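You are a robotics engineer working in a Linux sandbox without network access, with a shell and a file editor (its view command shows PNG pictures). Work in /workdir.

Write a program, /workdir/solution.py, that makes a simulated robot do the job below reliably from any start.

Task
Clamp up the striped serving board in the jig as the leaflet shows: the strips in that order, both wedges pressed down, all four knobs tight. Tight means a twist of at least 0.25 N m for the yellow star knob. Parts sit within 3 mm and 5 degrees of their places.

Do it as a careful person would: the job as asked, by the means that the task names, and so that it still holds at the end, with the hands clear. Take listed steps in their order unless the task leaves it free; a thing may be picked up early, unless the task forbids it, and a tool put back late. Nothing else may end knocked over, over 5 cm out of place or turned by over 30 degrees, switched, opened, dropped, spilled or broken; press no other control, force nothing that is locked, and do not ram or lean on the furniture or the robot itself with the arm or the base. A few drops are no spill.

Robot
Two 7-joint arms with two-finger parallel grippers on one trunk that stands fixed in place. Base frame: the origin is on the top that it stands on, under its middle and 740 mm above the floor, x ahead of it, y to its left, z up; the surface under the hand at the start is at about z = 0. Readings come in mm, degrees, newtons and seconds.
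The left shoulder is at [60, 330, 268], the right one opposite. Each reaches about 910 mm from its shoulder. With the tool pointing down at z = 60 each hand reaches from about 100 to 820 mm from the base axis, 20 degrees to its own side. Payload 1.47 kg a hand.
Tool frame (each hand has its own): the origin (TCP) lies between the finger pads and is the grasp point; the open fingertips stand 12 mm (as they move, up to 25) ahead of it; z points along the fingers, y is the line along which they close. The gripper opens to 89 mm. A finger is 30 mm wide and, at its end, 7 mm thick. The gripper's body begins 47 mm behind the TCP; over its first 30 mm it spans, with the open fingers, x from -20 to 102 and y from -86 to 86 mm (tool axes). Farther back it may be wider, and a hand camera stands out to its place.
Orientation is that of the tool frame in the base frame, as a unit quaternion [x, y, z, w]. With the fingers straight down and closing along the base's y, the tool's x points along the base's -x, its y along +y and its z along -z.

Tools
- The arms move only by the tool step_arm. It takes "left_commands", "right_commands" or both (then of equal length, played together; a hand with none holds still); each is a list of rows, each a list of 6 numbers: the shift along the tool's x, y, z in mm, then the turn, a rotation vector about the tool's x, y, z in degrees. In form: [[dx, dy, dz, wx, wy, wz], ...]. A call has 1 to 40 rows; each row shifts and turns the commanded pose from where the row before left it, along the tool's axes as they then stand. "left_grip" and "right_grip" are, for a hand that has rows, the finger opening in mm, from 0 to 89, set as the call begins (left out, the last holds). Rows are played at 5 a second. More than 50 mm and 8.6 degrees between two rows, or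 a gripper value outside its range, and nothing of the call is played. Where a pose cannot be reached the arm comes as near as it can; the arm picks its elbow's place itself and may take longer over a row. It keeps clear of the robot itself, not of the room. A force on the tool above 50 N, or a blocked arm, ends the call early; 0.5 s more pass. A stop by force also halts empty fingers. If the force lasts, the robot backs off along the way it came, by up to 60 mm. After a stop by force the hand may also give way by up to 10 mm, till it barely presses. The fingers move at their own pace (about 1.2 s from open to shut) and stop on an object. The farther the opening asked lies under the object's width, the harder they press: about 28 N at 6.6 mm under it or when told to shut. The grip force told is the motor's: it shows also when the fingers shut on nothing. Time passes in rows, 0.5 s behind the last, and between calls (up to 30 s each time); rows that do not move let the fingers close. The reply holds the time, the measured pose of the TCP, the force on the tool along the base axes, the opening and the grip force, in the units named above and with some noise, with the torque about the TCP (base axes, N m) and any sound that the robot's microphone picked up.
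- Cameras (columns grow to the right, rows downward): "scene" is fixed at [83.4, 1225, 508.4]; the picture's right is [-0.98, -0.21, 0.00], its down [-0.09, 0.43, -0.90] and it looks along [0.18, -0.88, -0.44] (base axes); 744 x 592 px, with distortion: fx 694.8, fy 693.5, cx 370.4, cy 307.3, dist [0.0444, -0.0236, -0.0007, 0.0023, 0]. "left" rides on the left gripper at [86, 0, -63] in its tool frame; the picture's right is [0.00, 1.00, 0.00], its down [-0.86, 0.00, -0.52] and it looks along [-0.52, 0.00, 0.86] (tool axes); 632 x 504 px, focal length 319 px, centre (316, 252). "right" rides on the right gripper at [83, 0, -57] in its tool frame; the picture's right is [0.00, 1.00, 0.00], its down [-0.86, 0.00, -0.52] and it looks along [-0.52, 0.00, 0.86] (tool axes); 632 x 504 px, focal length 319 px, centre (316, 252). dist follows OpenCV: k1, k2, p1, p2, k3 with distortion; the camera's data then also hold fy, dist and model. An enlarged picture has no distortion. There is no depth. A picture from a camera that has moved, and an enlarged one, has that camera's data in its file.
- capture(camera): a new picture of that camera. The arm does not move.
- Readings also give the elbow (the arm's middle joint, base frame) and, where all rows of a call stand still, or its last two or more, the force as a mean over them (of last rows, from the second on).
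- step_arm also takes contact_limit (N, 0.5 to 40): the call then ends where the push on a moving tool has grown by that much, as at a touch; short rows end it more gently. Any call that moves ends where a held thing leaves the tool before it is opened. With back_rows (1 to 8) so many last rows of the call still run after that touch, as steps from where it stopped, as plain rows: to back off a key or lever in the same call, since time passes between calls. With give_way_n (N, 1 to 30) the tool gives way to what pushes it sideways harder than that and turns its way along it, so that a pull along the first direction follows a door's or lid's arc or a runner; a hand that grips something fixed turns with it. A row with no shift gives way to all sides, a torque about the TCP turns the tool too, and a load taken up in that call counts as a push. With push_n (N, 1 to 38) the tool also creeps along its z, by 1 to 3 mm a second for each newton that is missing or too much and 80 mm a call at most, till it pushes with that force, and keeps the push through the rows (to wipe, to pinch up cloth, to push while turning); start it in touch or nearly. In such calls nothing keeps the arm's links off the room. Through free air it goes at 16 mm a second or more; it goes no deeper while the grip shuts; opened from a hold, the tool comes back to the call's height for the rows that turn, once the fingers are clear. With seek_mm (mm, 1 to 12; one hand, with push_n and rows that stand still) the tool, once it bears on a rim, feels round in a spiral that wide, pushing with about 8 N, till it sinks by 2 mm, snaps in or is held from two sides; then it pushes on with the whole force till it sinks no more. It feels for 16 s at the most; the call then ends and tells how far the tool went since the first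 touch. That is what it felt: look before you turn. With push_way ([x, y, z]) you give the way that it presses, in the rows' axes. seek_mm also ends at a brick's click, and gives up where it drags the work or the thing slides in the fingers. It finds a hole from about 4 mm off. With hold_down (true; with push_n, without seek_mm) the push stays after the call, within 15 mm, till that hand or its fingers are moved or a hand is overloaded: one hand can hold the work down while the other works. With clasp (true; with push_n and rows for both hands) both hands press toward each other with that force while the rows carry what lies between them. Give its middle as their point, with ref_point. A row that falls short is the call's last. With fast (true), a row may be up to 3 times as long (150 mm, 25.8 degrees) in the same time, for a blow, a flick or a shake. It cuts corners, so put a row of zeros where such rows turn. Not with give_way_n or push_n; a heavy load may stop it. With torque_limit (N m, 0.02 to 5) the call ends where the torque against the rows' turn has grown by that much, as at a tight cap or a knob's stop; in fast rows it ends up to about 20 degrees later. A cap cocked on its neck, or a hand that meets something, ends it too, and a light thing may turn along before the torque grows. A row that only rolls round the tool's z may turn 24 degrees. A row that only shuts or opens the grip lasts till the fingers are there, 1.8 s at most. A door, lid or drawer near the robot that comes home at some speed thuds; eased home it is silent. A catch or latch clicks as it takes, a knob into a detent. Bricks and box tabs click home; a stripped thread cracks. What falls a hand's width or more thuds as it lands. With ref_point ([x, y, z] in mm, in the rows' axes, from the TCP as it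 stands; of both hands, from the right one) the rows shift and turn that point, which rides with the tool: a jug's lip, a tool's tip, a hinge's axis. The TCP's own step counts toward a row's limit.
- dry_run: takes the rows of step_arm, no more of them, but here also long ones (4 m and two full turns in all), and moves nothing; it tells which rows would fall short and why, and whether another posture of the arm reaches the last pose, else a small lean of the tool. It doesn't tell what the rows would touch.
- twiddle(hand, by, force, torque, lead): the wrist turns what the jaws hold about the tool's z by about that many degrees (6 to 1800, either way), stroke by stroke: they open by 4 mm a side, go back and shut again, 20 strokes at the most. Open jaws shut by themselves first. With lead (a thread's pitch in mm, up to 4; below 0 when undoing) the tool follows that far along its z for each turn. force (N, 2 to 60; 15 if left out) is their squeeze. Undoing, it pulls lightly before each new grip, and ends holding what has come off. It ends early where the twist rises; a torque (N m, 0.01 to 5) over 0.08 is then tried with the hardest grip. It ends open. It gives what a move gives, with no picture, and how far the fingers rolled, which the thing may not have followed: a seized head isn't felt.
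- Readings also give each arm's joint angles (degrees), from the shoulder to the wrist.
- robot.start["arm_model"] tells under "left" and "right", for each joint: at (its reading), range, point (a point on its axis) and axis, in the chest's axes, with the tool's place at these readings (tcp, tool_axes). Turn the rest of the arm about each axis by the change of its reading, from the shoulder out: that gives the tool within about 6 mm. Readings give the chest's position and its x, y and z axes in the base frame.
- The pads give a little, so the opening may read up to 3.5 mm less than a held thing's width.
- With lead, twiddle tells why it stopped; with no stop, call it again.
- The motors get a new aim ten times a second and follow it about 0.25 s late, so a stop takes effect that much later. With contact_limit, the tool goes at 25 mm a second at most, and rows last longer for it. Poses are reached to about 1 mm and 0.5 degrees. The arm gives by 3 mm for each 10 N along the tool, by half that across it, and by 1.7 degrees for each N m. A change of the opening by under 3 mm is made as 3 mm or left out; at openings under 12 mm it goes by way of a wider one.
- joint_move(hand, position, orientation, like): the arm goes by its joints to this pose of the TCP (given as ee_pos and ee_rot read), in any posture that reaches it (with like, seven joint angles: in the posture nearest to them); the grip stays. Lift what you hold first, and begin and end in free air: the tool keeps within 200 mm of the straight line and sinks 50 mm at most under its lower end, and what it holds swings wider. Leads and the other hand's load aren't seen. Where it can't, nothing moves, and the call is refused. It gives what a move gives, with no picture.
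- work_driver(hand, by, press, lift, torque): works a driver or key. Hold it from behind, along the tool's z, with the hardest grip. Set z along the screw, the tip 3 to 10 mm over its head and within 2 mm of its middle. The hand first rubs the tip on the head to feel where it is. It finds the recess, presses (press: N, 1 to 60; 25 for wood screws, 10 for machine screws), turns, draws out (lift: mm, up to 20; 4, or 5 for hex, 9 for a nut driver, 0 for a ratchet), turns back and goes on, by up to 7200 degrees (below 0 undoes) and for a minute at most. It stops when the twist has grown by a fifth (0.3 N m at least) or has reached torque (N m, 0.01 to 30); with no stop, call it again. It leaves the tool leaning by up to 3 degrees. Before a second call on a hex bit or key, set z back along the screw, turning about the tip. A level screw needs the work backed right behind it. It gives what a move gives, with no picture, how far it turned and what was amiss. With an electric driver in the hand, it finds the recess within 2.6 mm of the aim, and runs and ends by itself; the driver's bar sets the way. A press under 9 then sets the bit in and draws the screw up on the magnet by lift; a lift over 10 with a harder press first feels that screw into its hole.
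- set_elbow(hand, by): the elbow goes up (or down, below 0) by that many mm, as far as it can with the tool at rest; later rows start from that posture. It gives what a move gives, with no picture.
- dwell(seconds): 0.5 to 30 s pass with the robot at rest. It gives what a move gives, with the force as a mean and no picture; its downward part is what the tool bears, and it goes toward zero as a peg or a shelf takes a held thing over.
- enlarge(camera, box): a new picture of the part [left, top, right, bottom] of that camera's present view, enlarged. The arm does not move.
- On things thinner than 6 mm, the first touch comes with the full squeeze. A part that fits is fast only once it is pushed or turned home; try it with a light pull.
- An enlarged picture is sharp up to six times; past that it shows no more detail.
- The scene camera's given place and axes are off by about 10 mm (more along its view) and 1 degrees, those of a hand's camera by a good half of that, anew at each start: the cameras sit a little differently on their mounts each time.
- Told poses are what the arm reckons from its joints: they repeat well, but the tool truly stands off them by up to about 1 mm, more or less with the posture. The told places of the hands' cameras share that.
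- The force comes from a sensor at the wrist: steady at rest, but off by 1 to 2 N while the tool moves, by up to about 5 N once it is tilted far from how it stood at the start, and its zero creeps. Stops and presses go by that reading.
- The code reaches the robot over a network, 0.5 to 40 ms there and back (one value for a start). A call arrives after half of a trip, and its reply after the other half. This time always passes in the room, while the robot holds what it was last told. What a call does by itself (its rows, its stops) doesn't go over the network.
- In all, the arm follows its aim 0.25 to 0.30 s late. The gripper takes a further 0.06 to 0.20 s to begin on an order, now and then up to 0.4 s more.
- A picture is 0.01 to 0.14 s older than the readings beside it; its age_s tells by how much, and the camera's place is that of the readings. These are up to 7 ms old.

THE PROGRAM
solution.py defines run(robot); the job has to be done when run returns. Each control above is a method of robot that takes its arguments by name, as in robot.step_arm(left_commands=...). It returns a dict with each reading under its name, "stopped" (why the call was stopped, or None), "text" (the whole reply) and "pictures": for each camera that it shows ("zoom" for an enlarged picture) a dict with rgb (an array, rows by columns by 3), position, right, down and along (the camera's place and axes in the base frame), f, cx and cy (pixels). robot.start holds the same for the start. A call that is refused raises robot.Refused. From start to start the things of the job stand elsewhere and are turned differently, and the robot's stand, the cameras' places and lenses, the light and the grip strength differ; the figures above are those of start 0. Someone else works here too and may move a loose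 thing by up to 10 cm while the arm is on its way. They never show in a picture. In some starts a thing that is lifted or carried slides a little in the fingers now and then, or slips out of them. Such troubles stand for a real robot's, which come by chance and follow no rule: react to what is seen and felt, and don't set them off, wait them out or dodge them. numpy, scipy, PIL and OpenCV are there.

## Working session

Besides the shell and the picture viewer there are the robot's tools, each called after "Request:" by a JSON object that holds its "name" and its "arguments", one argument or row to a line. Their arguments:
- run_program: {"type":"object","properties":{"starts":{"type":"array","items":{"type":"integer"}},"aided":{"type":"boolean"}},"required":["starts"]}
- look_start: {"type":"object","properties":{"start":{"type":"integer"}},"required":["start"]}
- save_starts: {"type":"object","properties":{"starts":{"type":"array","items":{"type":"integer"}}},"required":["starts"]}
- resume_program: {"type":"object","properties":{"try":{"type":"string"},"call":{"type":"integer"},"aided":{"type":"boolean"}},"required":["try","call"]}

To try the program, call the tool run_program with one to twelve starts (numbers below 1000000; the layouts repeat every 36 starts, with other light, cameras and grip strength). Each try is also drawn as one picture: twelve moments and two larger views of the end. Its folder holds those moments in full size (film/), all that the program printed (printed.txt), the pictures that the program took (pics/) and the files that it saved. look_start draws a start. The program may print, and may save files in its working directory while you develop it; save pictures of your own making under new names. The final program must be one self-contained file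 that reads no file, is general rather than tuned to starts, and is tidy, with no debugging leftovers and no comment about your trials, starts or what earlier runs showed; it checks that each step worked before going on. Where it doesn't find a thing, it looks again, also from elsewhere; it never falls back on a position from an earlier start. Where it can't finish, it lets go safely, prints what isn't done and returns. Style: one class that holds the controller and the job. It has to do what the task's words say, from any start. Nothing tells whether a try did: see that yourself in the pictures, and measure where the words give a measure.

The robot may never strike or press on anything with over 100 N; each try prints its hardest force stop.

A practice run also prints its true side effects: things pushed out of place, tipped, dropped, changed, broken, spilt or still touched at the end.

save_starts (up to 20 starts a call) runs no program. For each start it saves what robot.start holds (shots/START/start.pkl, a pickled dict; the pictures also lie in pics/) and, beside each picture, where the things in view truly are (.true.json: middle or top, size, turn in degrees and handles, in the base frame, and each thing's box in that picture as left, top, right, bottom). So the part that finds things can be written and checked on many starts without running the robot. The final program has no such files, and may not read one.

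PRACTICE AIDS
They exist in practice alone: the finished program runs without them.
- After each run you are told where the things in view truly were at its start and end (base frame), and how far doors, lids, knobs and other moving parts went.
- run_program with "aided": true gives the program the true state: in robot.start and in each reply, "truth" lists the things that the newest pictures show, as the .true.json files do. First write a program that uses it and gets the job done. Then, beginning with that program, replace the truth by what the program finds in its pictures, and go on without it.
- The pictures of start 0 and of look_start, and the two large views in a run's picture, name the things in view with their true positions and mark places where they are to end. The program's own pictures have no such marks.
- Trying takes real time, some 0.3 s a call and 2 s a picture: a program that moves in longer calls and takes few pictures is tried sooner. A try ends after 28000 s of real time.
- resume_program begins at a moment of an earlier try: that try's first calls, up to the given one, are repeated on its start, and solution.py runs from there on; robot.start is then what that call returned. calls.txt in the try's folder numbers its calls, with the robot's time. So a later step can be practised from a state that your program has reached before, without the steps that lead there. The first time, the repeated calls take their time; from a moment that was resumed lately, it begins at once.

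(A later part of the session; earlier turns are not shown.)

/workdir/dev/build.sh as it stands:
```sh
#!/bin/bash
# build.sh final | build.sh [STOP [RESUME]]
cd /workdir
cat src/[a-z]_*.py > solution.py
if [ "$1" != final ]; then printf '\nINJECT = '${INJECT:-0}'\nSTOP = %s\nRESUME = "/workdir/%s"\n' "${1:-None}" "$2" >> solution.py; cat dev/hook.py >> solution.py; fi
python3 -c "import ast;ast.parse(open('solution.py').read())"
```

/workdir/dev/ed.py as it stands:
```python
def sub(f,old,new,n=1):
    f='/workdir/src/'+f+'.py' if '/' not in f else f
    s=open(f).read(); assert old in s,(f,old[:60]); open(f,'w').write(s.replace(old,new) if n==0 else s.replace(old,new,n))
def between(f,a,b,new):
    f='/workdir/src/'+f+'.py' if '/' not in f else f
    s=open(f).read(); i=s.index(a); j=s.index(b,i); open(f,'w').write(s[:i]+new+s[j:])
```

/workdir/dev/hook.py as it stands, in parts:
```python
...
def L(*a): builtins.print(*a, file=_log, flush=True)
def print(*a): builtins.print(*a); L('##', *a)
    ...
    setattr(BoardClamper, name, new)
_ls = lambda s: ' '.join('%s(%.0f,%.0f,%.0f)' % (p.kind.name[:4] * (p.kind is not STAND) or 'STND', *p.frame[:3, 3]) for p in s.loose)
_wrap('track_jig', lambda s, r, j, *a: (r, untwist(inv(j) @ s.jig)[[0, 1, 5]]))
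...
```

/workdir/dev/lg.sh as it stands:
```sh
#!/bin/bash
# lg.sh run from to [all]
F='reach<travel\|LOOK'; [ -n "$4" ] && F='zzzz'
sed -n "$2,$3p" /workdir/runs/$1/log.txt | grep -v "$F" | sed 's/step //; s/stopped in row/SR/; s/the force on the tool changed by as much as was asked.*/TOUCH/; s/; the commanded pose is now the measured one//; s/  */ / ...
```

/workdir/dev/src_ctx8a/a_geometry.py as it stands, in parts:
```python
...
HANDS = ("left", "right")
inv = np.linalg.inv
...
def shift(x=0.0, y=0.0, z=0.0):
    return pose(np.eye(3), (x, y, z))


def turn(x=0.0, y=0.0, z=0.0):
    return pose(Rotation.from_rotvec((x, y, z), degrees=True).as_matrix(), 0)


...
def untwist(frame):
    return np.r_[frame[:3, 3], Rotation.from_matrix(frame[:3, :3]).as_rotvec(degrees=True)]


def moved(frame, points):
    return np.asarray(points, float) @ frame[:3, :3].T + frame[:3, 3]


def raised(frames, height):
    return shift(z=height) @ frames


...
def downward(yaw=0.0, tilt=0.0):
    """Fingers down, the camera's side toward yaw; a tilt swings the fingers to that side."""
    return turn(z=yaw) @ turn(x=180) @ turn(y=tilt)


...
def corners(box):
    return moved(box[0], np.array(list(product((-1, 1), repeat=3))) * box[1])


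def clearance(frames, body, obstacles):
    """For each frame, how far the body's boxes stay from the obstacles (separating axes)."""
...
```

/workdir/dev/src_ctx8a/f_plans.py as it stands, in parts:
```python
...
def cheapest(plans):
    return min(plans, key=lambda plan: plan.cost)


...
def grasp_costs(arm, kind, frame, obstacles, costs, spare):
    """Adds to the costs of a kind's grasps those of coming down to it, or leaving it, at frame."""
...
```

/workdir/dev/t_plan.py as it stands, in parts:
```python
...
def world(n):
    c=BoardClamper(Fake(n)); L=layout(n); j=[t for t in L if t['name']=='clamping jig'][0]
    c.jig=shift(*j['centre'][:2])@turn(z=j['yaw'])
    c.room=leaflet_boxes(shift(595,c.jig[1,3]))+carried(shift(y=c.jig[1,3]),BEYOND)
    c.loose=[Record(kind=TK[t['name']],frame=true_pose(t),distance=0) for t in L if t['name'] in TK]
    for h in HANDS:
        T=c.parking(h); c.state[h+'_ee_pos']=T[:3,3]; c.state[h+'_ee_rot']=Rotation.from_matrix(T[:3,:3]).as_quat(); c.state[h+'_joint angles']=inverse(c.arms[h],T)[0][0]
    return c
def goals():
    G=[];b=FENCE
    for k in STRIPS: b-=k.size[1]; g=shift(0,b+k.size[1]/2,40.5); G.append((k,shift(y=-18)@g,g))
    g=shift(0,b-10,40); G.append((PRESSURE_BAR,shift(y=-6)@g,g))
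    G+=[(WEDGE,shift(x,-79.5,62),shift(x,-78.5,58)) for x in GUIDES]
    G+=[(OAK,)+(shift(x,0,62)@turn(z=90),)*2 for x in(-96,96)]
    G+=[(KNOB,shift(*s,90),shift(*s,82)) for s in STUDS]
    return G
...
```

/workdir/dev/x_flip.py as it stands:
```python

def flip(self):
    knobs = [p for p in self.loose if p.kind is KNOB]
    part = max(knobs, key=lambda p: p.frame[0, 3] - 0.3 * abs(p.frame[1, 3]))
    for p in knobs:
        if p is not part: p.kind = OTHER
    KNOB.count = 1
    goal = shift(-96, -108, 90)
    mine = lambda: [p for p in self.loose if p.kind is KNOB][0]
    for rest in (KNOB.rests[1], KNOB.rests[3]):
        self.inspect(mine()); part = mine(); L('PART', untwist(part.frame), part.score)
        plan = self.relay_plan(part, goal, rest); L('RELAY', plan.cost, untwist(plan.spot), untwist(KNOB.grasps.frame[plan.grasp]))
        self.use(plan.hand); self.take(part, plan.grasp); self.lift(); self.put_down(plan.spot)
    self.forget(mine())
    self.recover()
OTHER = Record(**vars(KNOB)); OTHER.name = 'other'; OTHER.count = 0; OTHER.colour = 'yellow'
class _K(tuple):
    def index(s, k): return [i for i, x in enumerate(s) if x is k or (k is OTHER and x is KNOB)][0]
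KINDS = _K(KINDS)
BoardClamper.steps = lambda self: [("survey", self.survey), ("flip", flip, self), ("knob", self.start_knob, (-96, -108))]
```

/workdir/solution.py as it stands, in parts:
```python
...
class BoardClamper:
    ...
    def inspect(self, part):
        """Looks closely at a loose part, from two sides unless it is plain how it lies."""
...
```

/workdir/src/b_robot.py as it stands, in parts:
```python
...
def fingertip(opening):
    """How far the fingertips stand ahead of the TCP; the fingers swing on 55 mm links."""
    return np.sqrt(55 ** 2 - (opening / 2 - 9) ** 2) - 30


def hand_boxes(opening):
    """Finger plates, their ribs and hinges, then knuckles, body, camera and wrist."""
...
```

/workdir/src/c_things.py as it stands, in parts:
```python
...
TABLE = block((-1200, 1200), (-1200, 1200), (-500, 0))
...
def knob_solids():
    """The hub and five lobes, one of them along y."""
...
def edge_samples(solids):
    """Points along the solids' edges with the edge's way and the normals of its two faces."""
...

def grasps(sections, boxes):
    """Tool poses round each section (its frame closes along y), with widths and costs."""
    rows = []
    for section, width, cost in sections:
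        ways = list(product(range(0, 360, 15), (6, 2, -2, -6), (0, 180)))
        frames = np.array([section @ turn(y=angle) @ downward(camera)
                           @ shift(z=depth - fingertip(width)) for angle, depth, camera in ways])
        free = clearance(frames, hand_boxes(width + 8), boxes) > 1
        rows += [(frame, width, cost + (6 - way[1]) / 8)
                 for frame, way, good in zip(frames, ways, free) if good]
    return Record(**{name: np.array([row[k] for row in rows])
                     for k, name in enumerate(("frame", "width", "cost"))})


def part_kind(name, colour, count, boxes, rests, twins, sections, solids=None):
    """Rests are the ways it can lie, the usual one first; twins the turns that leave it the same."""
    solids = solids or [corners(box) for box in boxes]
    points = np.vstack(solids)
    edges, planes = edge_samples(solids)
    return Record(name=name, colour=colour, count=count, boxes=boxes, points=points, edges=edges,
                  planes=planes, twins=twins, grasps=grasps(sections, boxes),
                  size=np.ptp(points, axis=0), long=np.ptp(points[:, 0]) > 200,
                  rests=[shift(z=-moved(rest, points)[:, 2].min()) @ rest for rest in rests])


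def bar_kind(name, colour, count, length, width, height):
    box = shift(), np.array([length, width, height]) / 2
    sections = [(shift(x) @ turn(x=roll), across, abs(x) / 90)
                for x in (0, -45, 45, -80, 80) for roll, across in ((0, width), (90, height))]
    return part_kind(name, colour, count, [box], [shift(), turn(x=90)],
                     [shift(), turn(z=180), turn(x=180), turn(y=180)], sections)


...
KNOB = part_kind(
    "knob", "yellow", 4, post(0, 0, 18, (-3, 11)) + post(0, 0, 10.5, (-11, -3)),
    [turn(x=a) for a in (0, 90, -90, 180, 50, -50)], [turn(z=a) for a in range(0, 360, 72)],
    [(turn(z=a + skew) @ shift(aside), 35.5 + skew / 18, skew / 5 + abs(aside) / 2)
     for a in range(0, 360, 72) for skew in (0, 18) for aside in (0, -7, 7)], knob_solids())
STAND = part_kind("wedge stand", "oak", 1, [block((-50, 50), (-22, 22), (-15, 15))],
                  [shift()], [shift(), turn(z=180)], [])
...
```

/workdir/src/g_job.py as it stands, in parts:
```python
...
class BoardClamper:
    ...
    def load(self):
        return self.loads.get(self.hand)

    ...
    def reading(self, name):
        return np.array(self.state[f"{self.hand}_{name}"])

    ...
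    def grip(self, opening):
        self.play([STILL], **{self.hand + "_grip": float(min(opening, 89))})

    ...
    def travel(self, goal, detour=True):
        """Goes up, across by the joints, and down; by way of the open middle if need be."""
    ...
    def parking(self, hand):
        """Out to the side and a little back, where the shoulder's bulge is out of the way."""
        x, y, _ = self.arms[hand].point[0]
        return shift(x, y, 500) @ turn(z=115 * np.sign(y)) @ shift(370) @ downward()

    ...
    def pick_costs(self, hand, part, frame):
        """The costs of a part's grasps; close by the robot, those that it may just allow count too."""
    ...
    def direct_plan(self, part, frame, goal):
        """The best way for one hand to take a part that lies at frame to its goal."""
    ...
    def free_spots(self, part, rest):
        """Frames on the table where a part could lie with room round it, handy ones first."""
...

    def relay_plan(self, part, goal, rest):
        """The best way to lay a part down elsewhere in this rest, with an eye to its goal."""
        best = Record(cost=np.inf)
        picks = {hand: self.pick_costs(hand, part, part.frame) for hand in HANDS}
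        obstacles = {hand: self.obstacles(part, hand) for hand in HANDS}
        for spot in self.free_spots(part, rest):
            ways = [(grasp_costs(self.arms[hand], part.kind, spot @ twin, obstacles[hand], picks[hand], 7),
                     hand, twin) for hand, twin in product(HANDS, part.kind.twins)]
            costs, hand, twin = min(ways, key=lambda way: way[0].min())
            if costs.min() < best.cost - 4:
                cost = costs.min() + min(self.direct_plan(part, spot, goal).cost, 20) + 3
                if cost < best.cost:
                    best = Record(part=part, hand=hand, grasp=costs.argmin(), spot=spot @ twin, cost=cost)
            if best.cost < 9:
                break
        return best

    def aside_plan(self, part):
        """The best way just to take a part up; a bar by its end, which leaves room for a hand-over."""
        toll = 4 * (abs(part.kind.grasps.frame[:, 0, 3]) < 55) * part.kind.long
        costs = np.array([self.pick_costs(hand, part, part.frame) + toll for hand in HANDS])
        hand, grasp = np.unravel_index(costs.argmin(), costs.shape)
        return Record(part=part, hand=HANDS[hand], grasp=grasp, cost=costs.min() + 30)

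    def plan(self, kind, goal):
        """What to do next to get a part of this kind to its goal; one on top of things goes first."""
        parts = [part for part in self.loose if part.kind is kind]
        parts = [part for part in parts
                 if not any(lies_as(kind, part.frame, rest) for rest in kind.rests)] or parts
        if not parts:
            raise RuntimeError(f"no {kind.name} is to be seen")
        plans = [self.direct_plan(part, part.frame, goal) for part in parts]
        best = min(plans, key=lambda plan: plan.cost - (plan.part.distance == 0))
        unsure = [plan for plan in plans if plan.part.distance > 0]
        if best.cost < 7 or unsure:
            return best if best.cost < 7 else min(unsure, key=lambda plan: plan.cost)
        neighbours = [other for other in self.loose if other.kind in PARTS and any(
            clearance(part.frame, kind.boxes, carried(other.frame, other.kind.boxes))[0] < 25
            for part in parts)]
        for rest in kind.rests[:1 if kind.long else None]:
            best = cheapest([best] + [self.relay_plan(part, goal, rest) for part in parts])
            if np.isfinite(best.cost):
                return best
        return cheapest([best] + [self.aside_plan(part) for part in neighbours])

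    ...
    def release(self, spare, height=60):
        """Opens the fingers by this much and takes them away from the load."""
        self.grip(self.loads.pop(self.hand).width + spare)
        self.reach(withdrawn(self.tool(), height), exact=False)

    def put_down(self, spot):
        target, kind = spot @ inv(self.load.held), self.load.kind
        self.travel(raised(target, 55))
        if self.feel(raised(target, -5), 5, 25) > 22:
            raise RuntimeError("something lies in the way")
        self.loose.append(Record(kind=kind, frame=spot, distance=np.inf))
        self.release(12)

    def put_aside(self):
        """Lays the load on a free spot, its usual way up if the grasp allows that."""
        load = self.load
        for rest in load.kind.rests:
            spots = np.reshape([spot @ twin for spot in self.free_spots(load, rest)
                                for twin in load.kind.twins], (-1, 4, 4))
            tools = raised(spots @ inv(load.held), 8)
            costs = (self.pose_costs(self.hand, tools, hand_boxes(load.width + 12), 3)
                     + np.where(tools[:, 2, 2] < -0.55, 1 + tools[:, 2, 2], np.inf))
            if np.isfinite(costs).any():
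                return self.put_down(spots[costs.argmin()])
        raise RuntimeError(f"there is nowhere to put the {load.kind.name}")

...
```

Request:
{"name": "run_program", "arguments": {
  "starts": [0,15,22],
  "aided": true
}}

```text
start 0: the program ran to its end; ended at 619 s after 317 calls; force stops 0; side effects: none; picture: runs/033_start0/film.png
truly, at the start (base frame, mm): clamping jig middle [387.0, 200.0, 40.0], turned -90.0 degrees; cherry strip middle [368.0, 503.0, 13.0], turned 4.0 degrees; narrow maple strip middle [416.0, 10.0, 13.0], turned -1.0 degrees; walnut strip middle [483.0, 406.0, 13.0], turned 0.0 degrees; wide maple strip middle [432.0, 579.0, 13.0], turned -9.0 degrees; walnut strip middle [274.0, 700.0, 13.0], turned -20.0 degrees; narrow maple strip middle [357.0, 449.0, 13.0], turned 0.0 degrees; cherry strip middle [412.0, -58.0, 13.0], turned -2.0 degrees; pressure bar middle [389.0, -115.0, 22.0], turned 5.0 degrees; wedge middle [163.0, 21.0, 7.0], turned 20.0 degrees; oak clamping bar middle [347.0, -175.0, 9.0], turned 89.0 degrees; wedge middle [104.0, -1.0, 7.0], turned -24.0 degrees; oak clamping bar middle [449.0, -289.0, 9.0], turned -112.0 degrees; yellow star knob middle [140.0, 117.0, 11.0], turned 166.0 degrees; yellow star knob middle [212.0, 339.0, 11.0], turned -106.0 degrees; yellow star knob middle [215.0, -39.0, 11.0], turned 39.0 degrees
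truly, at the end (base frame, mm): clamping jig middle [387.0, 200.0, 40.0], turned -90.0 degrees; cherry strip middle [368.0, 503.0, 13.0], turned 4.0 degrees; narrow maple strip middle [416.0, 10.0, 13.0], turned -1.0 degrees; walnut strip middle [483.0, 406.0, 13.0], turned 0.0 degrees; wide maple strip middle [432.0, 579.0, 13.0], turned -9.0 degrees; walnut strip middle [274.0, 699.0, 13.0], turned -20.0 degrees; narrow maple strip middle [357.0, 449.0, 13.0], turned 0.0 degrees; cherry strip middle [412.0, -58.0, 13.0], turned -2.0 degrees; pressure bar middle [389.0, -115.0, 22.0], turned 5.0 degrees; wedge middle [163.0, 21.0, 7.0], turned 20.0 degrees; oak clamping bar middle [347.0, -175.0, 9.0], turned 89.0 degrees; wedge middle [104.0, -1.0, 7.0], turned -24.0 degrees; oak clamping bar middle [449.0, -289.0, 9.0], turned -112.0 degrees; yellow star knob middle [140.0, 117.0, 11.0], turned 166.0 degrees; yellow star knob middle [212.0, 339.0, 11.0], turned -106.0 degrees; yellow star knob middle [87.0, 217.0, 11.0], turned -177.0 degrees
flip: the fingers didn't shut on the knob.
flip: the fingers didn't shut on the knob.
flip: the fingers didn't shut on the knob.
flip: the fingers didn't shut on the knob.
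flip: the fingers didn't shut on the knob.
flip: the fingers didn't shut on the knob.
flip: the fingers didn't shut on the knob.
flip: the fingers didn't shut on the knob.
flip: the fingers didn't shut on the knob.
flip: the fingers didn't shut on the knob.
Not done: flip; knob
Standing back: the arm met something.

start 15: the program ran to its end; ended at 155 s after 84 calls; force stops 0; side effects: none; picture: runs/033_start15/film.png
truly, at the start (base frame, mm): clamping jig middle [387.0, -250.0, 40.0], turned -90.0 degrees; cherry strip middle [352.0, 55.0, 13.0], turned -3.0 degrees; narrow maple strip middle [446.0, -463.0, 13.0], turned -2.0 degrees; walnut strip middle [361.0, -60.0, 13.0], turned -6.0 degrees; wide maple strip middle [382.0, 125.0, 13.0], turned -3.0 degrees; walnut strip middle [465.0, 238.0, 13.0], turned -154.0 degrees; narrow maple strip middle [372.0, -12.0, 13.0], turned 1.0 degrees; cherry strip middle [358.0, -516.0, 13.0], turned 2.0 degrees; pressure bar middle [361.0, -570.0, 22.0], turned 1.0 degrees; wedge middle [95.0, -100.0, 7.0], turned -117.0 degrees; oak clamping bar middle [429.0, -621.0, 9.0], turned -94.0 degrees; wedge middle [466.0, -766.0, 7.0], turned -92.0 degrees; oak clamping bar middle [370.0, -675.0, 9.0], turned -90.0 degrees; yellow star knob middle [101.0, -24.0, 11.0], turned -127.0 degrees; yellow star knob middle [144.0, -517.0, 11.0], turned 155.0 degrees; yellow star knob middle [197.0, -219.0, 11.0], turned -139.0 degrees
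truly, at the end (base frame, mm): clamping jig middle [387.0, -250.0, 40.0], turned -90.0 degrees; cherry strip middle [352.0, 55.0, 13.0], turned -3.0 degrees; narrow maple strip middle [446.0, -463.0, 13.0], turned -2.0 degrees; walnut strip middle [361.0, -60.0, 13.0], turned -6.0 degrees; wide maple strip middle [382.0, 125.0, 13.0], turned -3.0 degrees; walnut strip middle [465.0, 238.0, 13.0], turned -154.0 degrees; narrow maple strip middle [372.0, -12.0, 13.0], turned 1.0 degrees; cherry strip middle [358.0, -516.0, 13.0], turned 2.0 degrees; pressure bar middle [361.0, -570.0, 22.0], turned 1.0 degrees; wedge middle [95.0, -100.0, 7.0], turned -117.0 degrees; oak clamping bar middle [429.0, -621.0, 9.0], turned -94.0 degrees; wedge middle [466.0, -766.0, 7.0], turned -92.0 degrees; oak clamping bar middle [370.0, -675.0, 9.0], turned -90.0 degrees; yellow star knob middle [94.0, -230.0, 11.0], turned -43.0 degrees; yellow star knob middle [101.0, -24.0, 11.0], turned -127.0 degrees; yellow star knob middle [144.0, -517.0, 11.0], turned 155.0 degrees
Traceback (most recent call last):
  File "solution.py", line 1909, in run
    try: c.work()
         ~~~~~~^^
  File "solution.py", line 1811, in work
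    while steps and self.attempt(*steps[0]):
                    ~~~~~~~~~~~~^^^^^^^^^^^
  File "solution.py", line 1892, in attempt
    return _att(self, name, step, *a)
  File "solution.py", line 1778, in attempt
    step(*arguments)
    ~~~~^^^^^^^^^^^^
  File "solution.py", line 1939, in flip
    plan = self.relay_plan(part, goal, rest); L('RELAY', plan.cost, untwist(plan.spot), untwist(KNOB.grasps.frame[plan.grasp]))
                                                                            ^^^^^^^^^
AttributeError: 'types.SimpleNamespace' object has no attribute 'spot'

start 22: the program ran to its end; ended at 150 s after 80 calls; force stops 0; side effects: none; picture: runs/033_start22/film.png
truly, at the start (base frame, mm): clamping jig middle [387.0, 50.0, 40.0], turned -90.0 degrees; cherry strip middle [388.0, 349.0, 13.0], turned -4.0 degrees; narrow maple strip middle [417.0, -166.0, 13.0], turned -2.0 degrees; walnut strip middle [365.0, 263.0, 13.0], turned 0.0 degrees; wide maple strip middle [252.0, 442.0, 13.0], turned -8.0 degrees; walnut strip middle [428.0, 551.0, 13.0], turned 24.0 degrees; narrow maple strip middle [370.0, 305.0, 13.0], turned 0.0 degrees; cherry strip middle [370.0, -210.0, 13.0], turned 0.0 degrees; pressure bar middle [478.0, -262.0, 22.0], turned 6.0 degrees; wedge middle [190.0, 98.0, 7.0], turned -169.0 degrees; oak clamping bar middle [374.0, -333.0, 9.0], turned -98.0 degrees; wedge middle [114.0, -109.0, 7.0], turned -49.0 degrees; oak clamping bar middle [370.0, -476.0, 9.0], turned 101.0 degrees; yellow star knob middle [109.0, 155.0, 11.0], turned 91.0 degrees; yellow star knob middle [193.0, 339.0, 11.0], turned 121.0 degrees; yellow star knob middle [205.0, -170.0, 11.0], turned 52.0 degrees
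truly, at the end (base frame, mm): clamping jig middle [387.0, 50.0, 40.0], turned -90.0 degrees; cherry strip middle [388.0, 349.0, 13.0], turned -4.0 degrees; narrow maple strip middle [417.0, -166.0, 13.0], turned -2.0 degrees; walnut strip middle [365.0, 263.0, 13.0], turned 0.0 degrees; wide maple strip middle [252.0, 442.0, 13.0], turned -8.0 degrees; walnut strip middle [428.0, 551.0, 13.0], turned 24.0 degrees; narrow maple strip middle [370.0, 305.0, 13.0], turned 0.0 degrees; cherry strip middle [370.0, -210.0, 13.0], turned 0.0 degrees; pressure bar middle [478.0, -262.0, 22.0], turned 6.0 degrees; wedge middle [190.0, 98.0, 7.0], turned -169.0 degrees; oak clamping bar middle [374.0, -333.0, 9.0], turned -98.0 degrees; wedge middle [114.0, -109.0, 7.0], turned -49.0 degrees; oak clamping bar middle [370.0, -476.0, 9.0], turned 101.0 degrees; yellow star knob middle [109.0, 155.0, 11.0], turned 91.0 degrees; yellow star knob middle [193.0, 339.0, 11.0], turned 121.0 degrees; yellow star knob middle [205.0, -170.0, 11.0], turned 52.0 degrees
Traceback (most recent call last):
  File "solution.py", line 1909, in run
    try: c.work()
         ~~~~~~^^
  File "solution.py", line 1811, in work
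    while steps and self.attempt(*steps[0]):
                    ~~~~~~~~~~~~^^^^^^^^^^^
  File "solution.py", line 1892, in attempt
    return _att(self, name, step, *a)
  File "solution.py", line 1778, in attempt
    step(*arguments)
    ~~~~^^^^^^^^^^^^
  File "solution.py", line 1939, in flip
    plan = self.relay_plan(part, goal, rest); L('RELAY', plan.cost, untwist(plan.spot), untwist(KNOB.grasps.frame[plan.grasp]))
                                                                            ^^^^^^^^^
AttributeError: 'types.SimpleNamespace' object has no attribute 'spot'
```

```bash
cd /workdir; n=$(grep -n "==== flip" runs/033_start0/log.txt | cut -d: -f1); W=220 dev/lg.sh 033_start0 $n $((n+75)) all | grep -v "reach<travel\|join swing" | sed 's/^ inspect.*knob/ inspect .. knob/'; tail -22 runs/033_start0/log.txt | cut -c1-200 | head -12; for s in 15 22; do grep "PART\|RELAY" runs/033_start$s/log.txt; done
```

```text
==== flip (<<run_path>.BoardClamper object at 0x7fbc0ba95160>,) call 73
77 LOOK look_at inspect
80 LOOK look_at inspect
 inspect cher(368,504,13) waln(274,700,13) STND(210,75,15) narr(357,449,13) wide(432,579,12) othe(139,117,11) othe(212,340,11) cher(412,-58,13) oak (448,-289,9) oak (348,-176,9) narr(416,10,13) pres(389,-115,11) wedg(163
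PART [215. -39. 11.4 -0. -0. -33.4] 0.9
RELAY 34.6 [220. -69.6 17.4 36.7 -82.3 9.4] [ 24.3 7.9 18.5 21.2 -133.6 8.8]
87 167/119 l grip<take 1 {'left_grip': 53.5} p [-96.3,665.7,499.6] F [0.2,0.2,0.3] T-0.02,0.05,0.00 o 54.0 q [-110 -11 -3 83 0 108 0] 
92 LOOK take new
 fit take knob 0.94 0.97 [ 0. -0.3 -0. 0. 0. 0.1]
93 176/124 l reach<take 2 p [239.6,-47.1,69.4] F [0.2,0.3,0.4] T-0.01,-0.01,0.05 o 54.0 q [ 43 31 8 105 21 81 -153] 
94 177/124 l feel<take 4 {'contact': 6} p [239.2,-46.0,54.4] F [0.0,0.2,0.8] T0.00,-0.08,0.04 o 54.0 q [ 43 33 8 105 20 80 -153] 
95 181/126 l feel<take 14 {'contact': 6} p [239.6,-46.9,29.6] F [-0.2,0.6,0.5] T-0.03,-0.05,0.06 o 54.0 q [ 43 36 8 105 20 77 -154] 
 feel 0.1
96 183/127 l grip<take 1 {'left_grip': 28.5} p [241.5,-47.9,32.4] F [0.9,0.0,6.6] T-0.05,0.10,0.07 o 31.5 q [ 43 36 8 104 20 77 -154] 
## flip: the fingers didn't shut on the knob.
97 185/129 l grip<recover 1 {'left_grip': 39.5} p [242.3,-47.8,33.4] F [0.0,0.4,0.4] T-0.02,-0.02,0.05 o 39.2 q [ 43 36 8 104 20 78 -154] 
98 186/130 l recover 4 p [239.1,-46.4,145.9] F [0.2,0.8,0.4] T-0.05,0.00,0.09 o 39.2 q [ 40 24 11 103 20 90 -150] 
100 189/131 l grip<look_at<look_over<scan 1 {'left_grip': 89.0} p [271.3,-40.2,316.8] F [0.1,0.3,0.4] T-0.02,0.01,0.02 o 88.5 q [ 46 0 4 103 15 90 -130] 
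101 LOOK look_at look_over
103 LOOK look_at inspect
105 LOOK look_at inspect
 inspect cher(368,504,13) waln(274,700,13) STND(210,75,15) narr(357,449,13) wide(432,579,12) othe(140,117,11) othe(212,340,11) cher(412,-58,13) oak (448,-289,9) oak (347,-175,9) narr(416,10,13) pres(389,-115,11) wedg(163
PART [211. -38.9 11.5 -0. -0. -34.1] 0.9
RELAY 34.5 [ 160. -129.6 17.4 -85.6 -69.3 -102.8] [ 24.3 7.9 18.5 21.2 -133.6 8.8]
111 216/155 r grip<take 1 {'right_grip': 53.5} p [-97.8,-665.5,499.2] F [0.0,-0.5,-0.7] T0.07,-0.01,0.01 o 52.8 q [-110 -11 -4 83 0 108 0] 
117 LOOK take new
 fit take knob 0.94 0.97 [ 0.4 0.7 0. 0. -0. -0.4]
118 228/161 r reach<take 2 p [234.3,-45.7,69.7] F [0.2,-0.6,-0.6] T0.08,0.06,-0.07 o 52.8 q [ 32 12 4 136 36 67 -152] 
119 229/162 r feel<take 5 {'contact': 6} p [234.6,-46.8,54.2] F [0.2,-0.7,-0.5] T0.07,0.06,-0.07 o 52.8 q [ 32 14 4 136 37 65 -153] 
120 232/163 r feel<take 14 {'contact': 6} p [235.1,-46.9,30.7] F [0.2,-0.5,-0.5] T0.07,0.06,-0.06 o 52.8 q [ 35 18 2 135 38 62 -156] 
 feel 1.0
121 234/164 r grip<take 1 {'right_grip': 28.5} p [237.0,-46.6,33.2] F [2.7,-2.8,7.5] T0.14,0.25,-0.06 o 30.5 q [ 35 18 2 135 38 62 -156] 
## flip: the fingers didn't shut on the knob.
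122 236/166 r grip<recover 1 {'right_grip': 38.5} p [236.6,-46.5,33.1] F [0.1,-0.8,-0.6] T0.09,0.05,-0.09 o 38.5 q [ 35 18 2 135 38 62 -156] 
123 237/166 r recover 4 p [234.3,-47.0,147.2] F [0.2,-0.9,-0.7] T0.11,0.07,-0.11 o 38.5 q [ 33 1 2 134 34 77 -146] 
125 240/168 r grip<look_at<look_over<scan 1 {'right_grip': 89.0} p [269.0,-67.7,294.5] F [0.0,-0.5,-0.7] T0.09,0.02,-0.03 o 88.8 q [ 39 -23 -1 129 18 81 -114] 
126 LOOK look_at look_over
128 LOOK look_at inspect
131 LOOK look_at inspect
 inspect cher(368,504,13) waln(274,700,13) STND(210,75,15) narr(357,449,13) wide(432,579,12) othe(140,119,11) othe(212,340,11) cher(412,-58,13) oak (448,-289,9) oak (347,-175,9) narr(416,10,13) pres(389,-115,11) wedg(163
PART [206.2 -37.1 11.9 -0. 0. -33.2] 0.9
RELAY 35.0 [ 160. -129.6 17.4 -34.4 89.5 60.4] [-27. 8.8 21.4 158.3 -25.1 65.6]
132 258/187 r grip<take 1 {'right_grip': 53.5} p [198.2,-51.3,85.4] F [0.2,-0.5,-0.5] T0.06,0.05,-0.01 o 52.8 q [ 61 -8 2 150 1 47 2] 
302 596/437 l step feel<take 4 {'contact_limit': 6} p [218.5, -17.0, 57.8] F [0.1, 0.0, 1.1] T-0.04,-0.04,-0.01 o 48.0 q [  47   35   16  102    0   87 -167]  
303 599/439 l step feel<take 14 {'contact_limit': 6} p [218.1, -15.8, 33.3] F [0.2, 0.2, 1.1] T-0.05,-0.03,0.01 o 48.0 q [  47   37   15  103    0   84 -167]  
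   feel 0.3
304 601/440 l step grip<take 1 {'left_grip': 28.5} p [218.9, -16.9, 35.1] F [-0.8, -1.1, 6.0] T0.01,0.07,-0.03 o 30.5 q [  47   37   15  102    0   85 -166]  
## flip: the fingers didn't shut on the knob.
## Not done: flip; knob
==== Standing back () call 304
305 602/441 l step reach<travel<finish 3  p [218.2, -16.4, 93.4] F [0.3, -0.1, 0.9] T-0.02,-0.02,-0.01 o 30.5 q [  45   31   17  102    0   91 -166]  
306 605/443 l join swing<travel<finish 0  p [452.6, 192.6, 186.4] F [0.2, 0.0, 0.3] T0.04,0.00,0.02 o 30.5 q [   5   20   13   97    0   95 -125]  
307 606/444 l join swing<travel<finish 0  p [445.0, 516.6, 291.4] F [0.0, 0.1, 0.5] T0.05,-0.02,0.04 o 30.5 q [-32  10   7  92   0 100 -83]  
308 608/446 l join swing<travel<finish 0  p [198.2, 717.7, 398.4] F [0.1, -0.2, 0.5] T0.07,0.04,0.02 o 24.5 q [-53  -1 -17  88   0 103 -41]  
309 608/446 l join swing<travel<finish 0  p [198.6, 717.7, 398.5] F [0.2, 0.1, 0.6] T0.02,0.05,0.01 o 28.8 q [-53  -1 -16  88   0 103 -41] stopped (left hand): the held thing left the tool; the comman
PART [ 196.4 -218.6   11.1    0.    -0.     5.3] 0.9576846554754592
    plan = self.relay_plan(part, goal, rest); L('RELAY', plan.cost, untwist(plan.spot), untwist(KNOB.grasps.frame[plan.grasp]))
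PART [ 204.1 -170.5   11.5   -0.     0.   -91.4] 0.8735042115237746
    plan = self.relay_plan(part, goal, rest); L('RELAY', plan.cost, untwist(plan.spot), untwist(KNOB.grasps.frame[plan.grasp]))
```

```bash
cd /workdir; python3 - <<'E'
import glob,re,collections
import numpy as np
C=collections.Counter()
for d in sorted(glob.glob('runs/02[3-9]_start*')+glob.glob('runs/03[0-2]_start*')):
    try: L=open(d+'/log.txt').read().split('\n')
    except: continue
    last=None
    for l in L:
        if l.startswith("   plan ("):
            last=l
        if l.startswith('   take [') and last:
            name=last.split("'")[1]; g=np.array([float(x) for x in re.findall(r'array\(\[([^\]]*)\]',last)[-1].split(',')])
            key=(name,round(g[2]),round(np.hypot(g[0],g[1]))) if name in('knob','wedge') else name
            C[key]+=1; cur=key
        if 'EXC the part slipped' in l: print(d[5:],cur,last[9:70])
for k in sorted(C,key=str): print(k,C[k])
E
```

```text
023_start21 narrow maple strip 'narrow maple strip', array([150.4, 505.3,  12.3]), 'left', 1
023_start21 ('knob', 22, 0) 'knob', array([ 92. , 148.2,   9. ]), 'right', 3.5, array([34
023_start34 ('knob', 19, 11) 'knob', array([173.7, 262.7,  11.1]), 'right', 6.1, array([31
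024_start21 ('knob', 23, 13) 'knob', array([ 59.2, 241.5,  11.1]), 'right', 7.3, array([34
024_start3 walnut strip 'walnut strip', array([370.7, 599.8,  12.5]), 'left', 0.8, 'd
024_start34 cherry strip 'cherry strip', array([384.4,  93.8,  12.5]), 'right', 1.0, '
024_start34 wide maple strip 'wide maple strip', array([333.5, 613.1,  12.4]), 'left', 0.8
029_start7 walnut strip 'walnut strip', array([236.3, 669.9,  12.4]), 'left', 0.8, 'd
032_start15 ('wedge', 14, 22) 'wedge', array([  94. , -100. ,    7.1]), 'left', 7.2, array(
032_start15 ('knob', 30, 0) 'knob', array([100.1, -23.3,  11.2]), 'left', 1.5, 'direct', 
032_start9 walnut strip 'walnut strip', array([490.1, 445.5,  12.4]), 'left', 0.8, 'd
032_start9 walnut strip 'walnut strip', array([371.9, 159.6,  12.5]), 'right', 0.8, '
('knob', -18, 0) 2
('knob', 18, 0) 111
('knob', 18, 7) 1
('knob', 19, 11) 17
('knob', 19, 19) 1
('knob', 22, 0) 2
('knob', 22, 6) 18
('knob', 23, 13) 1
('knob', 25, 7) 1
('knob', 26, 15) 1
('knob', 26, 22) 1
('knob', 30, 0) 4
('wedge', -6, 25) 1
('wedge', 0, 20) 1
('wedge', 0, 22) 5
('wedge', 14, 22) 10
('wedge', 19, 21) 10
('wedge', 25, 21) 1
('wedge', 27, 16) 1
('wedge', 30, 19) 4
('wedge', 30, 6) 2
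('wedge', 33, 22) 1
('wedge', 36, 19) 32
('wedge', 39, 22) 9
('wedge', 39, 3) 1
('wedge', 41, 18) 3
('wedge', 42, 25) 1
('wedge', 43, 16) 9
('wedge', 8, 23) 1
('wedge', 8, 25) 1
cherry strip 65
narrow maple strip 65
oak bar 62
pressure bar 32
walnut strip 73
wide maple strip 33
```

```bash
cd /workdir; cat > /tmp/e4.py <<'E'
exec(open('/workdir/dev/ed.py').read())
between('c_things','def grasps(sections','    return Record(**{name','''def grasps(sections, holds, boxes):
    """Tool poses round each section (its frame closes along y), with widths and costs.

    A hold tells how far the pads stand aside, how far their tips pass the middle, and its cost.
    """
    rows, ways = [], list(product(range(0, 360, 15), holds, (0, 180)))
    for section, width, cost in sections:
        frames = np.array([section @ turn(y=angle) @ downward(camera)
                           @ shift(aside, 0, depth - fingertip(width))
                           for angle, (aside, depth, _), camera in ways])
        free = clearance(frames, hand_boxes(width + 8), boxes) > 1
        rows += [(frame, width, cost + hold[2])
                 for frame, (_, hold, _), good in zip(frames, ways, free) if good]
''')
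sub('c_things','def part_kind(name, colour, count, boxes, rests, twins, sections, solids=None):','def part_kind(name, colour, count, boxes, rests, twins, sections, solids=None, holds=None):')
sub('c_things','''    points = np.vstack(solids)
    edges, planes''','''    holds = holds or [(0, depth, (6 - depth) / 8) for depth in (6, 2, -2, -6)]
    points = np.vstack(solids)
    edges, planes''')
sub('c_things','grasps=grasps(sections, boxes)','grasps=grasps(sections, holds, boxes)')
between('c_things','    [(turn(z=a + skew) @ shift(aside)','STAND = ','''    [(shift(z=3) @ turn(z=a + skew), 35.5 + skew / 18, skew / 5)
     for a in range(0, 360, 72) for skew in (0, 18)], knob_solids(),
    [(aside, depth, abs(aside) / 3 + (9 - depth) / 3) for aside in (0, -9, 9) for depth in (9, 5, 2)])
''')
sub('g_job','''                cost = costs.min() + min(self.direct_plan(part, spot, goal).cost, 20) + 3
''','''                cost = costs.min() + self.onward_cost(part, spot, goal) + 3
''')
sub('g_job','''    def relay_plan(self''','''    def onward_cost(self, part, spot, goal):
        """What it costs to get a part from a spot to its goal, or else to turn it its usual way up."""
        cost = self.direct_plan(part, spot, goal).cost
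        if cost > 20:
            righting = (part.kind.rests[0] @ part.kind.grasps.frame)[:, 2, 2] < -0.6
            cost = 20 + min(self.pick_costs(hand, part, spot)[righting].min() for hand in HANDS) / 2
        return min(cost, 35)

    def relay_plan(self''')
sub('g_job','''                self.release(12)
            self.travel(self.parking(self.hand))''','''                self.release(12)
            self.grip(self.reading("opening") + 8)
            self.travel(self.parking(self.hand))''')
E
python3 /tmp/e4.py; cat dev/t_plan.py
```

```text
"""offline: plan every layout from its true places"""
exec(open('/workdir/dev/off.py').read())
class Fake:
    Refused=ValueError
    def __init__(s,n): s.start=pickle.load(open(f'/workdir/shots/{n}/start.pkl','rb'))
def world(n):
    c=BoardClamper(Fake(n)); L=layout(n); j=[t for t in L if t['name']=='clamping jig'][0]
    c.jig=shift(*j['centre'][:2])@turn(z=j['yaw'])
    c.room=leaflet_boxes(shift(595,c.jig[1,3]))+carried(shift(y=c.jig[1,3]),BEYOND)
    c.loose=[Record(kind=TK[t['name']],frame=true_pose(t),distance=0) for t in L if t['name'] in TK]
    for h in HANDS:
        T=c.parking(h); c.state[h+'_ee_pos']=T[:3,3]; c.state[h+'_ee_rot']=Rotation.from_matrix(T[:3,:3]).as_quat(); c.state[h+'_joint angles']=inverse(c.arms[h],T)[0][0]
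    return c
def goals():
    G=[];b=FENCE
    for k in STRIPS: b-=k.size[1]; g=shift(0,b+k.size[1]/2,40.5); G.append((k,shift(y=-18)@g,g))
    g=shift(0,b-10,40); G.append((PRESSURE_BAR,shift(y=-6)@g,g))
    G+=[(WEDGE,shift(x,-79.5,62),shift(x,-78.5,58)) for x in GUIDES]
    G+=[(OAK,)+(shift(x,0,62)@turn(z=90),)*2 for x in(-96,96)]
    G+=[(KNOB,shift(*s,90),shift(*s,82)) for s in STUDS]
    return G
if __name__=='__main__':
  for n in list(map(int,sys.argv[1:])) or range(36):
    c=world(n); out=[]; t0=time.time()
    for k,g,end in goals():
        if not any(p.kind is k for p in c.loose): out.append('-')
        else:
            try:
                p=c.plan(k,g); c.hand=p.hand; c.forget(p.part)
                T=p.part.frame@k.grasps.frame[p.grasp]; tilt=np.degrees(np.arccos(-min(1,T[2,2]) if T[2,2]>-1 else 1))
                out.append('%s%s%.0f'%(p.hand[0],'' if hasattr(p,'twin') else 'RELAY' if hasattr(p,'spot') else 'ASIDE',p.cost)+('/%.0f'%tilt if tilt>1 else ''))
            except RuntimeError: out.append('FAIL%s%s'%(k.name,[p.frame[:2,3].tolist() for p in c.loose if p.kind is k]))
        c.placed.append(Record(kind=k,frame=c.jig@end))
    print(n,' '.join(out),'%.0fs'%(time.time()-t0),flush=True)
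```

```bash
cd /workdir; cat > dev/t_flip.py <<'E'
"""offline: relays needed for knobs lying in other rests"""
exec(open('/workdir/dev/t_plan.py').read().split("if __name__")[0])
rng=np.random.default_rng(int(sys.argv[1]))
for n in map(int,sys.argv[2:]):
  for r in (3,1,4):
    c=world(n); G=goals()
    c.loose=[p for p in c.loose if p.kind in (KNOB,STAND)]; c.placed=[Record(kind=k,frame=c.jig@e) for k,g,e in G[:12]]
    part=[p for p in c.loose if p.kind is KNOB][rng.integers(3)]
    for p in c.loose:
        if p is not part and p.kind is KNOB: p.kind=Record(**vars(KNOB))
    onb=rng.random()<.4
    part.frame=(c.jig@shift(*rng.uniform(-55,55,2),53) if onb else shift(*part.frame[:2,3]))@turn(z=rng.uniform(0,360))@KNOB.rests[r]
    out=[]; t0=time.time()
    for i in range(6):
        p=c.plan(KNOB,G[12][1])
        if np.isinf(p.cost): out.append('INF'); break
        g=KNOB.grasps.frame[p.grasp]; t=lambda T:np.degrees(np.arccos(np.clip(-(T@g)[2,2],-1,1)))
        c.hand=p.hand
        if not hasattr(p,'spot'): out.append('%s%.0f/%.0f'%('direct' if hasattr(p,'twin') else 'aside',p.cost,t(part.frame))); break
        out.append('%s%.0f/%.0f-%.0f(%.0f,%.0f up%.1f)'%(p.hand[0],p.cost,t(part.frame),t(p.spot),*p.spot[:2,3],p.spot[2,2])); part.frame=p.spot
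    print(n,'rest',r,'board' if onb else 'table',' '.join(out),'%.0fs'%(time.time()-t0),flush=True)
E
(timeout 560 python3 dev/t_flip.py 1 0 15 22 3 7 > /tmp/f1.txt 2>&1 &) ; timeout 560 python3 dev/t_plan.py > /tmp/p1.txt 2>&1; cat /tmp/f1.txt /tmp/p1.txt
```

```text
0 rest 3 table l48/45-45(400,-40 up-1.0) r39/0-0(340,-10 up-1.0) r39/0-0(340,-10 up-1.0) r39/0-0(340,-10 up-1.0) r39/0-0(340,-10 up-1.0) r39/0-0(340,-10 up-1.0) 452s
0 l1 l1 l1 l1 l1 l1 l1 l0 l7/37 rRELAY9/23 l1 r1 r1 l1 lRELAY11/45 - 41s
1 l1 l1 l1 l1 l1 l1 r1 r0 r6/52 rRELAY8/8 r1 r1 r0 r0 r0 - 23s
2 l1 l1 l1 l1/15 l1 l1 l1 l0 l4/37 r5/37 r1 r1 l1 l5 r6 - 20s
3 l1 l1 l1 l1 l2 l1/15 l1 l0 r6/37 lRELAY7/7 l1 r1 r1 rRELAY4 lRELAY22/30 - 53s
4 l1 l1 l1 l1 l1 l1/15 l1 l0 l4/37 rRELAY7/8 r1 r1 rRELAY5/15 lRELAY6/15 lRELAY7/30 - 59s
5 l1 l1 l1 l1 l1 l1 l1 l0 lRELAY7/7 - l1 r1 lRELAY8/30 rRELAY6/30 lRELAY7/30 - 54s
6 l1 l1 l1 l1 r1 r1 r1 r0 r6/37 lRELAY7/8 r1 r1 r0 r0 lRELAY15/30 - 36s
7 l1 l1 l1 l1 l1 l2 l1 l0 lRELAY8/8 rRELAY9/23 r1 r1 l1 rRELAY5/15 lRELAY6/30 - 37s
8 l1 l1 l1 l1 l1 l1 l1 l0 rRELAY8/8 r8/37 r1 r1 r4 lRELAY8/15 rRELAY7/30 - 31s
9 l1 l1 l1 l1 l1 l1/15 r1 r0 l6/37 lRELAY8/8 r1 r2/15 r0 r0 rRELAY5/15 - 25s
10 l1 l1 l1 l1 l1 l1 l1 l0 l4/37 rRELAY8/7 r1 r1 r0 r3 rRELAY5/15 - 22s
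11 l2 l1 l1 l1 l2/15 r3/15 r2 r0 r4/37 - r1 r1 r-0 r0 r0 rRELAY7/30 40s
12 l1 l1 l1 l1 l1 l1/15 l1 l0 l7/52 lRELAY7/8 l1 r1 r1 rRELAY6/15 rRELAY5/15 - 36s
13 l1 l1 l1 l2/15 l1/15 r1 r1/15 r0 l6/52 r7/52 r1 r1 r0 r0 r0 - 23s
14 l1 l1 l1 l1 l1 l1 l1/15 r1 l5/52 rRELAY8/7 r1 r1 r-0 r0 rRELAY6/30 - 27s
15 l1/15 l1/15 l1 l1 l1 r1 r1 r0 r4/37 lRELAY8/8 r1 r1 l1 l4 rRELAY6/15 - 26s
```

```bash
cd /workdir; cat > /tmp/t9.py <<'E'
exec(open('/workdir/dev/off.py').read())
G=KNOB.grasps; print(len(G.cost))
ok={}
for r,rest in enumerate(KNOB.rests):
    T=rest@G.frame; tilt=np.degrees(np.arccos(np.clip(-T[:,2,2],-1,1)))
    room=np.minimum(clearance(T,hand_boxes(35.5),[TABLE]),clearance(T,hand_boxes(43),[TABLE]))
    ok[r]=(tilt<56)&(room>1.5); print(r,rest[2,3],ok[r].sum(),sorted(set(tilt[ok[r]].round())))
for a in ok: print(a,[int((ok[a]&ok[b]).sum()) for b in ok])
for a,b in ((3,1),(1,0)):
  for i in np.flatnonzero(ok[a]&ok[b])[:8]: print(a,b,G.cost[i],G.width[i],untwist(G.frame[i]),[clearance(KNOB.rests[r]@G.frame[i],hand_boxes(35.5),[TABLE])[0] for r in (a,b)])
E
python3 /tmp/t9.py
```

```text
4320
0 11.0 740 [np.float64(0.0), np.float64(15.0), np.float64(30.0), np.float64(45.0)]
1 17.357363695209422 164 [np.float64(0.0), np.float64(15.0), np.float64(18.0), np.float64(23.0), np.float64(30.0), np.float64(35.0), np.float64(45.0), np.float64(48.0)]
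2 19.8 226 [np.float64(0.0), np.float64(15.0), np.float64(18.0), np.float64(23.0), np.float64(30.0), np.float64(35.0), np.float64(36.0), np.float64(45.0), np.float64(48.0)]
3 11.000000000000002 300 [np.float64(0.0), np.float64(15.0), np.float64(30.0), np.float64(45.0)]
4 15.224874834969885 219 [np.float64(5.0), np.float64(10.0), np.float64(14.0), np.float64(18.0), np.float64(20.0), np.float64(23.0), np.float64(25.0), np.float64(27.0), np.float64(30.0), np.float64(31.0), np.float64(35.0), np.float64(36.0), np.float64(40.0), np.float64(43.0), np.float64(50.0), np.float64(55.0)]
5 17.096042802815383 294 [np.float64(5.0), np.float64(10.0), np.float64(14.0), np.float64(18.0), np.float64(20.0), np.float64(23.0), np.float64(25.0), np.float64(27.0), np.float64(30.0), np.float64(31.0), np.float64(35.0), np.float64(36.0), np.float64(39.0), np.float64(40.0), np.float64(43.0), np.float64(50.0), np.float64(55.0)]
0 [740, 0, 0, 0, 61, 84]
1 [0, 164, 0, 0, 69, 0]
2 [0, 0, 226, 0, 0, 94]
3 [0, 0, 0, 300, 0, 0]
4 [61, 69, 0, 0, 219, 0]
5 [84, 0, 94, 0, 0, 294]
```

```bash
cd /workdir; cat > /tmp/e5.py <<'E'
exec(open('/workdir/dev/ed.py').read())
between('c_things','def part_kind(','def bar_kind(','''def part_kind(name, colour, count, boxes, rests, twins, sections, solids=None, holds=None,
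              landings=None):
    """Rests are the ways it can lie, the usual one first, and landings the ways to let it go.

    Twins are the turns that leave it the same.
    """
    solids = solids or [corners(box) for box in boxes]
    holds = holds or [(0, depth, (6 - depth) / 8) for depth in (6, 2, -2, -6)]
    points = np.vstack(solids)
    edges, planes = edge_samples(solids)
    rests, landings = ([raised(way, -moved(way, points)[:, 2].min()) for way in ways]
                       for ways in (rests, landings or rests))
    return Record(name=name, colour=colour, count=count, boxes=boxes, points=points, edges=edges,
                  planes=planes, twins=twins, grasps=grasps(sections, holds, boxes), rests=rests,
                  landings=landings, size=np.ptp(points, axis=0), long=np.ptp(points[:, 0]) > 200)


''')
sub('c_things','''for depth in (9, 5, 2)])
''','''for depth in (9, 5, 2)],
    [turn(x=a) for a in (0, 15, -15, 105, -105, 180)])
''')
sub('g_job','for rest in kind.rests[:1 if kind.long else None]:','for rest in kind.landings[:1 if kind.long else None]:')
sub('g_job','for rest in load.kind.rests:','for rest in load.kind.landings:')
between('g_job','    def onward_cost','    def aside_plan','''    def onward_cost(self, part, spot, goal):
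        """What it costs to get a part from a spot to its goal, or else to turn it further."""
        cost = self.direct_plan(part, spot, goal).cost
        if cost > 20:
            righting = (part.kind.rests[0] @ part.kind.grasps.frame)[:, 2, 2] < -0.45
            picks = min(self.pick_costs(hand, part, spot)[righting].min() for hand in HANDS)
            cost = 20 + min(picks, 20) / 2
        return cost

    def relay_plan(self, part, goal, rest):
        """The best way to lay a part down elsewhere in this rest, with an eye to its goal."""
        best, weighed = Record(cost=np.inf), 0
        picks = {hand: self.pick_costs(hand, part, part.frame) for hand in HANDS}
        obstacles = {hand: self.obstacles(part, hand) for hand in HANDS}
        for spot in self.free_spots(part, rest):
            ways = [(grasp_costs(self.arms[hand], part.kind, spot @ twin, obstacles[hand],
                                 picks[hand], 7), hand, twin)
                    for hand, twin in product(HANDS, part.kind.twins)]
            costs, hand, twin = min(ways, key=lambda way: way[0].min())
            if costs.min() < best.cost - 4:
                cost, weighed = costs.min() + self.onward_cost(part, spot, goal) + 3, weighed + 1
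                best = cheapest([best, Record(part=part, hand=hand, grasp=costs.argmin(),
                                              spot=spot @ twin, cost=cost)])
            if best.cost < 9 or weighed == 10:
                break
        return best

''')
sub('/workdir/dev/t_flip.py',"part.frame=p.spot","part.frame=p.spot\n        for a,b in ((15,0),(-15,0),(105,90),(-105,-90)):\n            L_=KNOB.landings[(0,15,-15,105,-105).index(a)]\n            for tw in KNOB.twins:\n                if abs((part.frame@tw-L_)[2]).max()<.01: part.frame=part.frame@tw@inv(L_)@KNOB.rests[(0,90,-90).index(b)]")
E
python3 /tmp/e5.py; (timeout 560 python3 dev/t_flip.py 1 0 15  > /tmp/f1.txt 2>&1 &) ; timeout 560 python3 dev/t_flip.py 2 22 3 > /tmp/f2.txt 2>&1; sleep 5; cat /tmp/f1.txt /tmp/f2.txt
```

```text
0 rest 3 table l43/45-45(400,-40 up-1.0) r38/45-30(340,-70 up-0.3) l12/30-45(310,-40 up1.0) direct1/0 97s
0 rest 1 table l34/35-48(340,-10 up-0.3) l11/30-45(460,-40 up1.0) direct1/0 47s
0 rest 4 table l6/23-30(340,-10 up1.0) direct1/0 8s
22 rest 3 board r38/0-0(190,80 up-1.0) r39/45-30(190,-100 up-0.3) l29/18-23(190,20 up-0.3) l12/30-45(190,20 up1.0) direct0/0 83s
22 rest 1 table r11/45-30(190,20 up1.0) direct0/0 9s
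22 rest 4 board direct7/50 1s
3 rest 3 table l56/45-30(220,-60 up-0.3) l11/30-45(340,-60 up1.0) direct0/0 51s
3 rest 1 table r11/45-30(190,60 up1.0) direct1/0 10s
3 rest 4 table r8/14-45(190,30 up1.0) direct1/0 8s
```

```bash
cd /workdir; pkill -f t_flip; python3 - <<'E'
exec(open('/workdir/dev/ed.py').read())
sub('/workdir/dev/x_flip.py',"for rest in (KNOB.rests[1], KNOB.rests[3]):","for ang in (75, 165):")
sub('/workdir/dev/x_flip.py',"plan = self.relay_plan(part, goal, rest);","plan = cheapest([self.relay_plan(part, goal, raised(w, -moved(w, KNOB.points)[:, 2].min())) for w in (turn(x=ang), turn(x=-ang))]);")
sub('/workdir/dev/x_flip.py',"        self.inspect(mine()); part = mine(); L('PART', untwist(part.frame), part.score)\n","        self.inspect(mine()); part = mine(); L('PART', untwist(part.frame), part.frame[2,2], part.score)\n        if part.frame[2,2] < (0.5 if ang == 75 else -0.9): continue\n")
sub('/workdir/dev/hook.py',"'%s(%.0f,%.0f,%.0f)' % (p.kind.name[:4] * (p.kind is not STAND) or 'STND', *p.frame[:3, 3])","'%s(%.0f,%.0f,%.0f%s)' % (p.kind.name[:4] * (p.kind is not STAND) or 'STND', *p.frame[:3, 3], ' up%.1f' % p.frame[2, 2] if p.kind is KNOB and p.frame[2, 2] < .98 else '')")
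E
dev/build.sh; cat dev/x_flip.py >> solution.py
```

```text
(no output)
```

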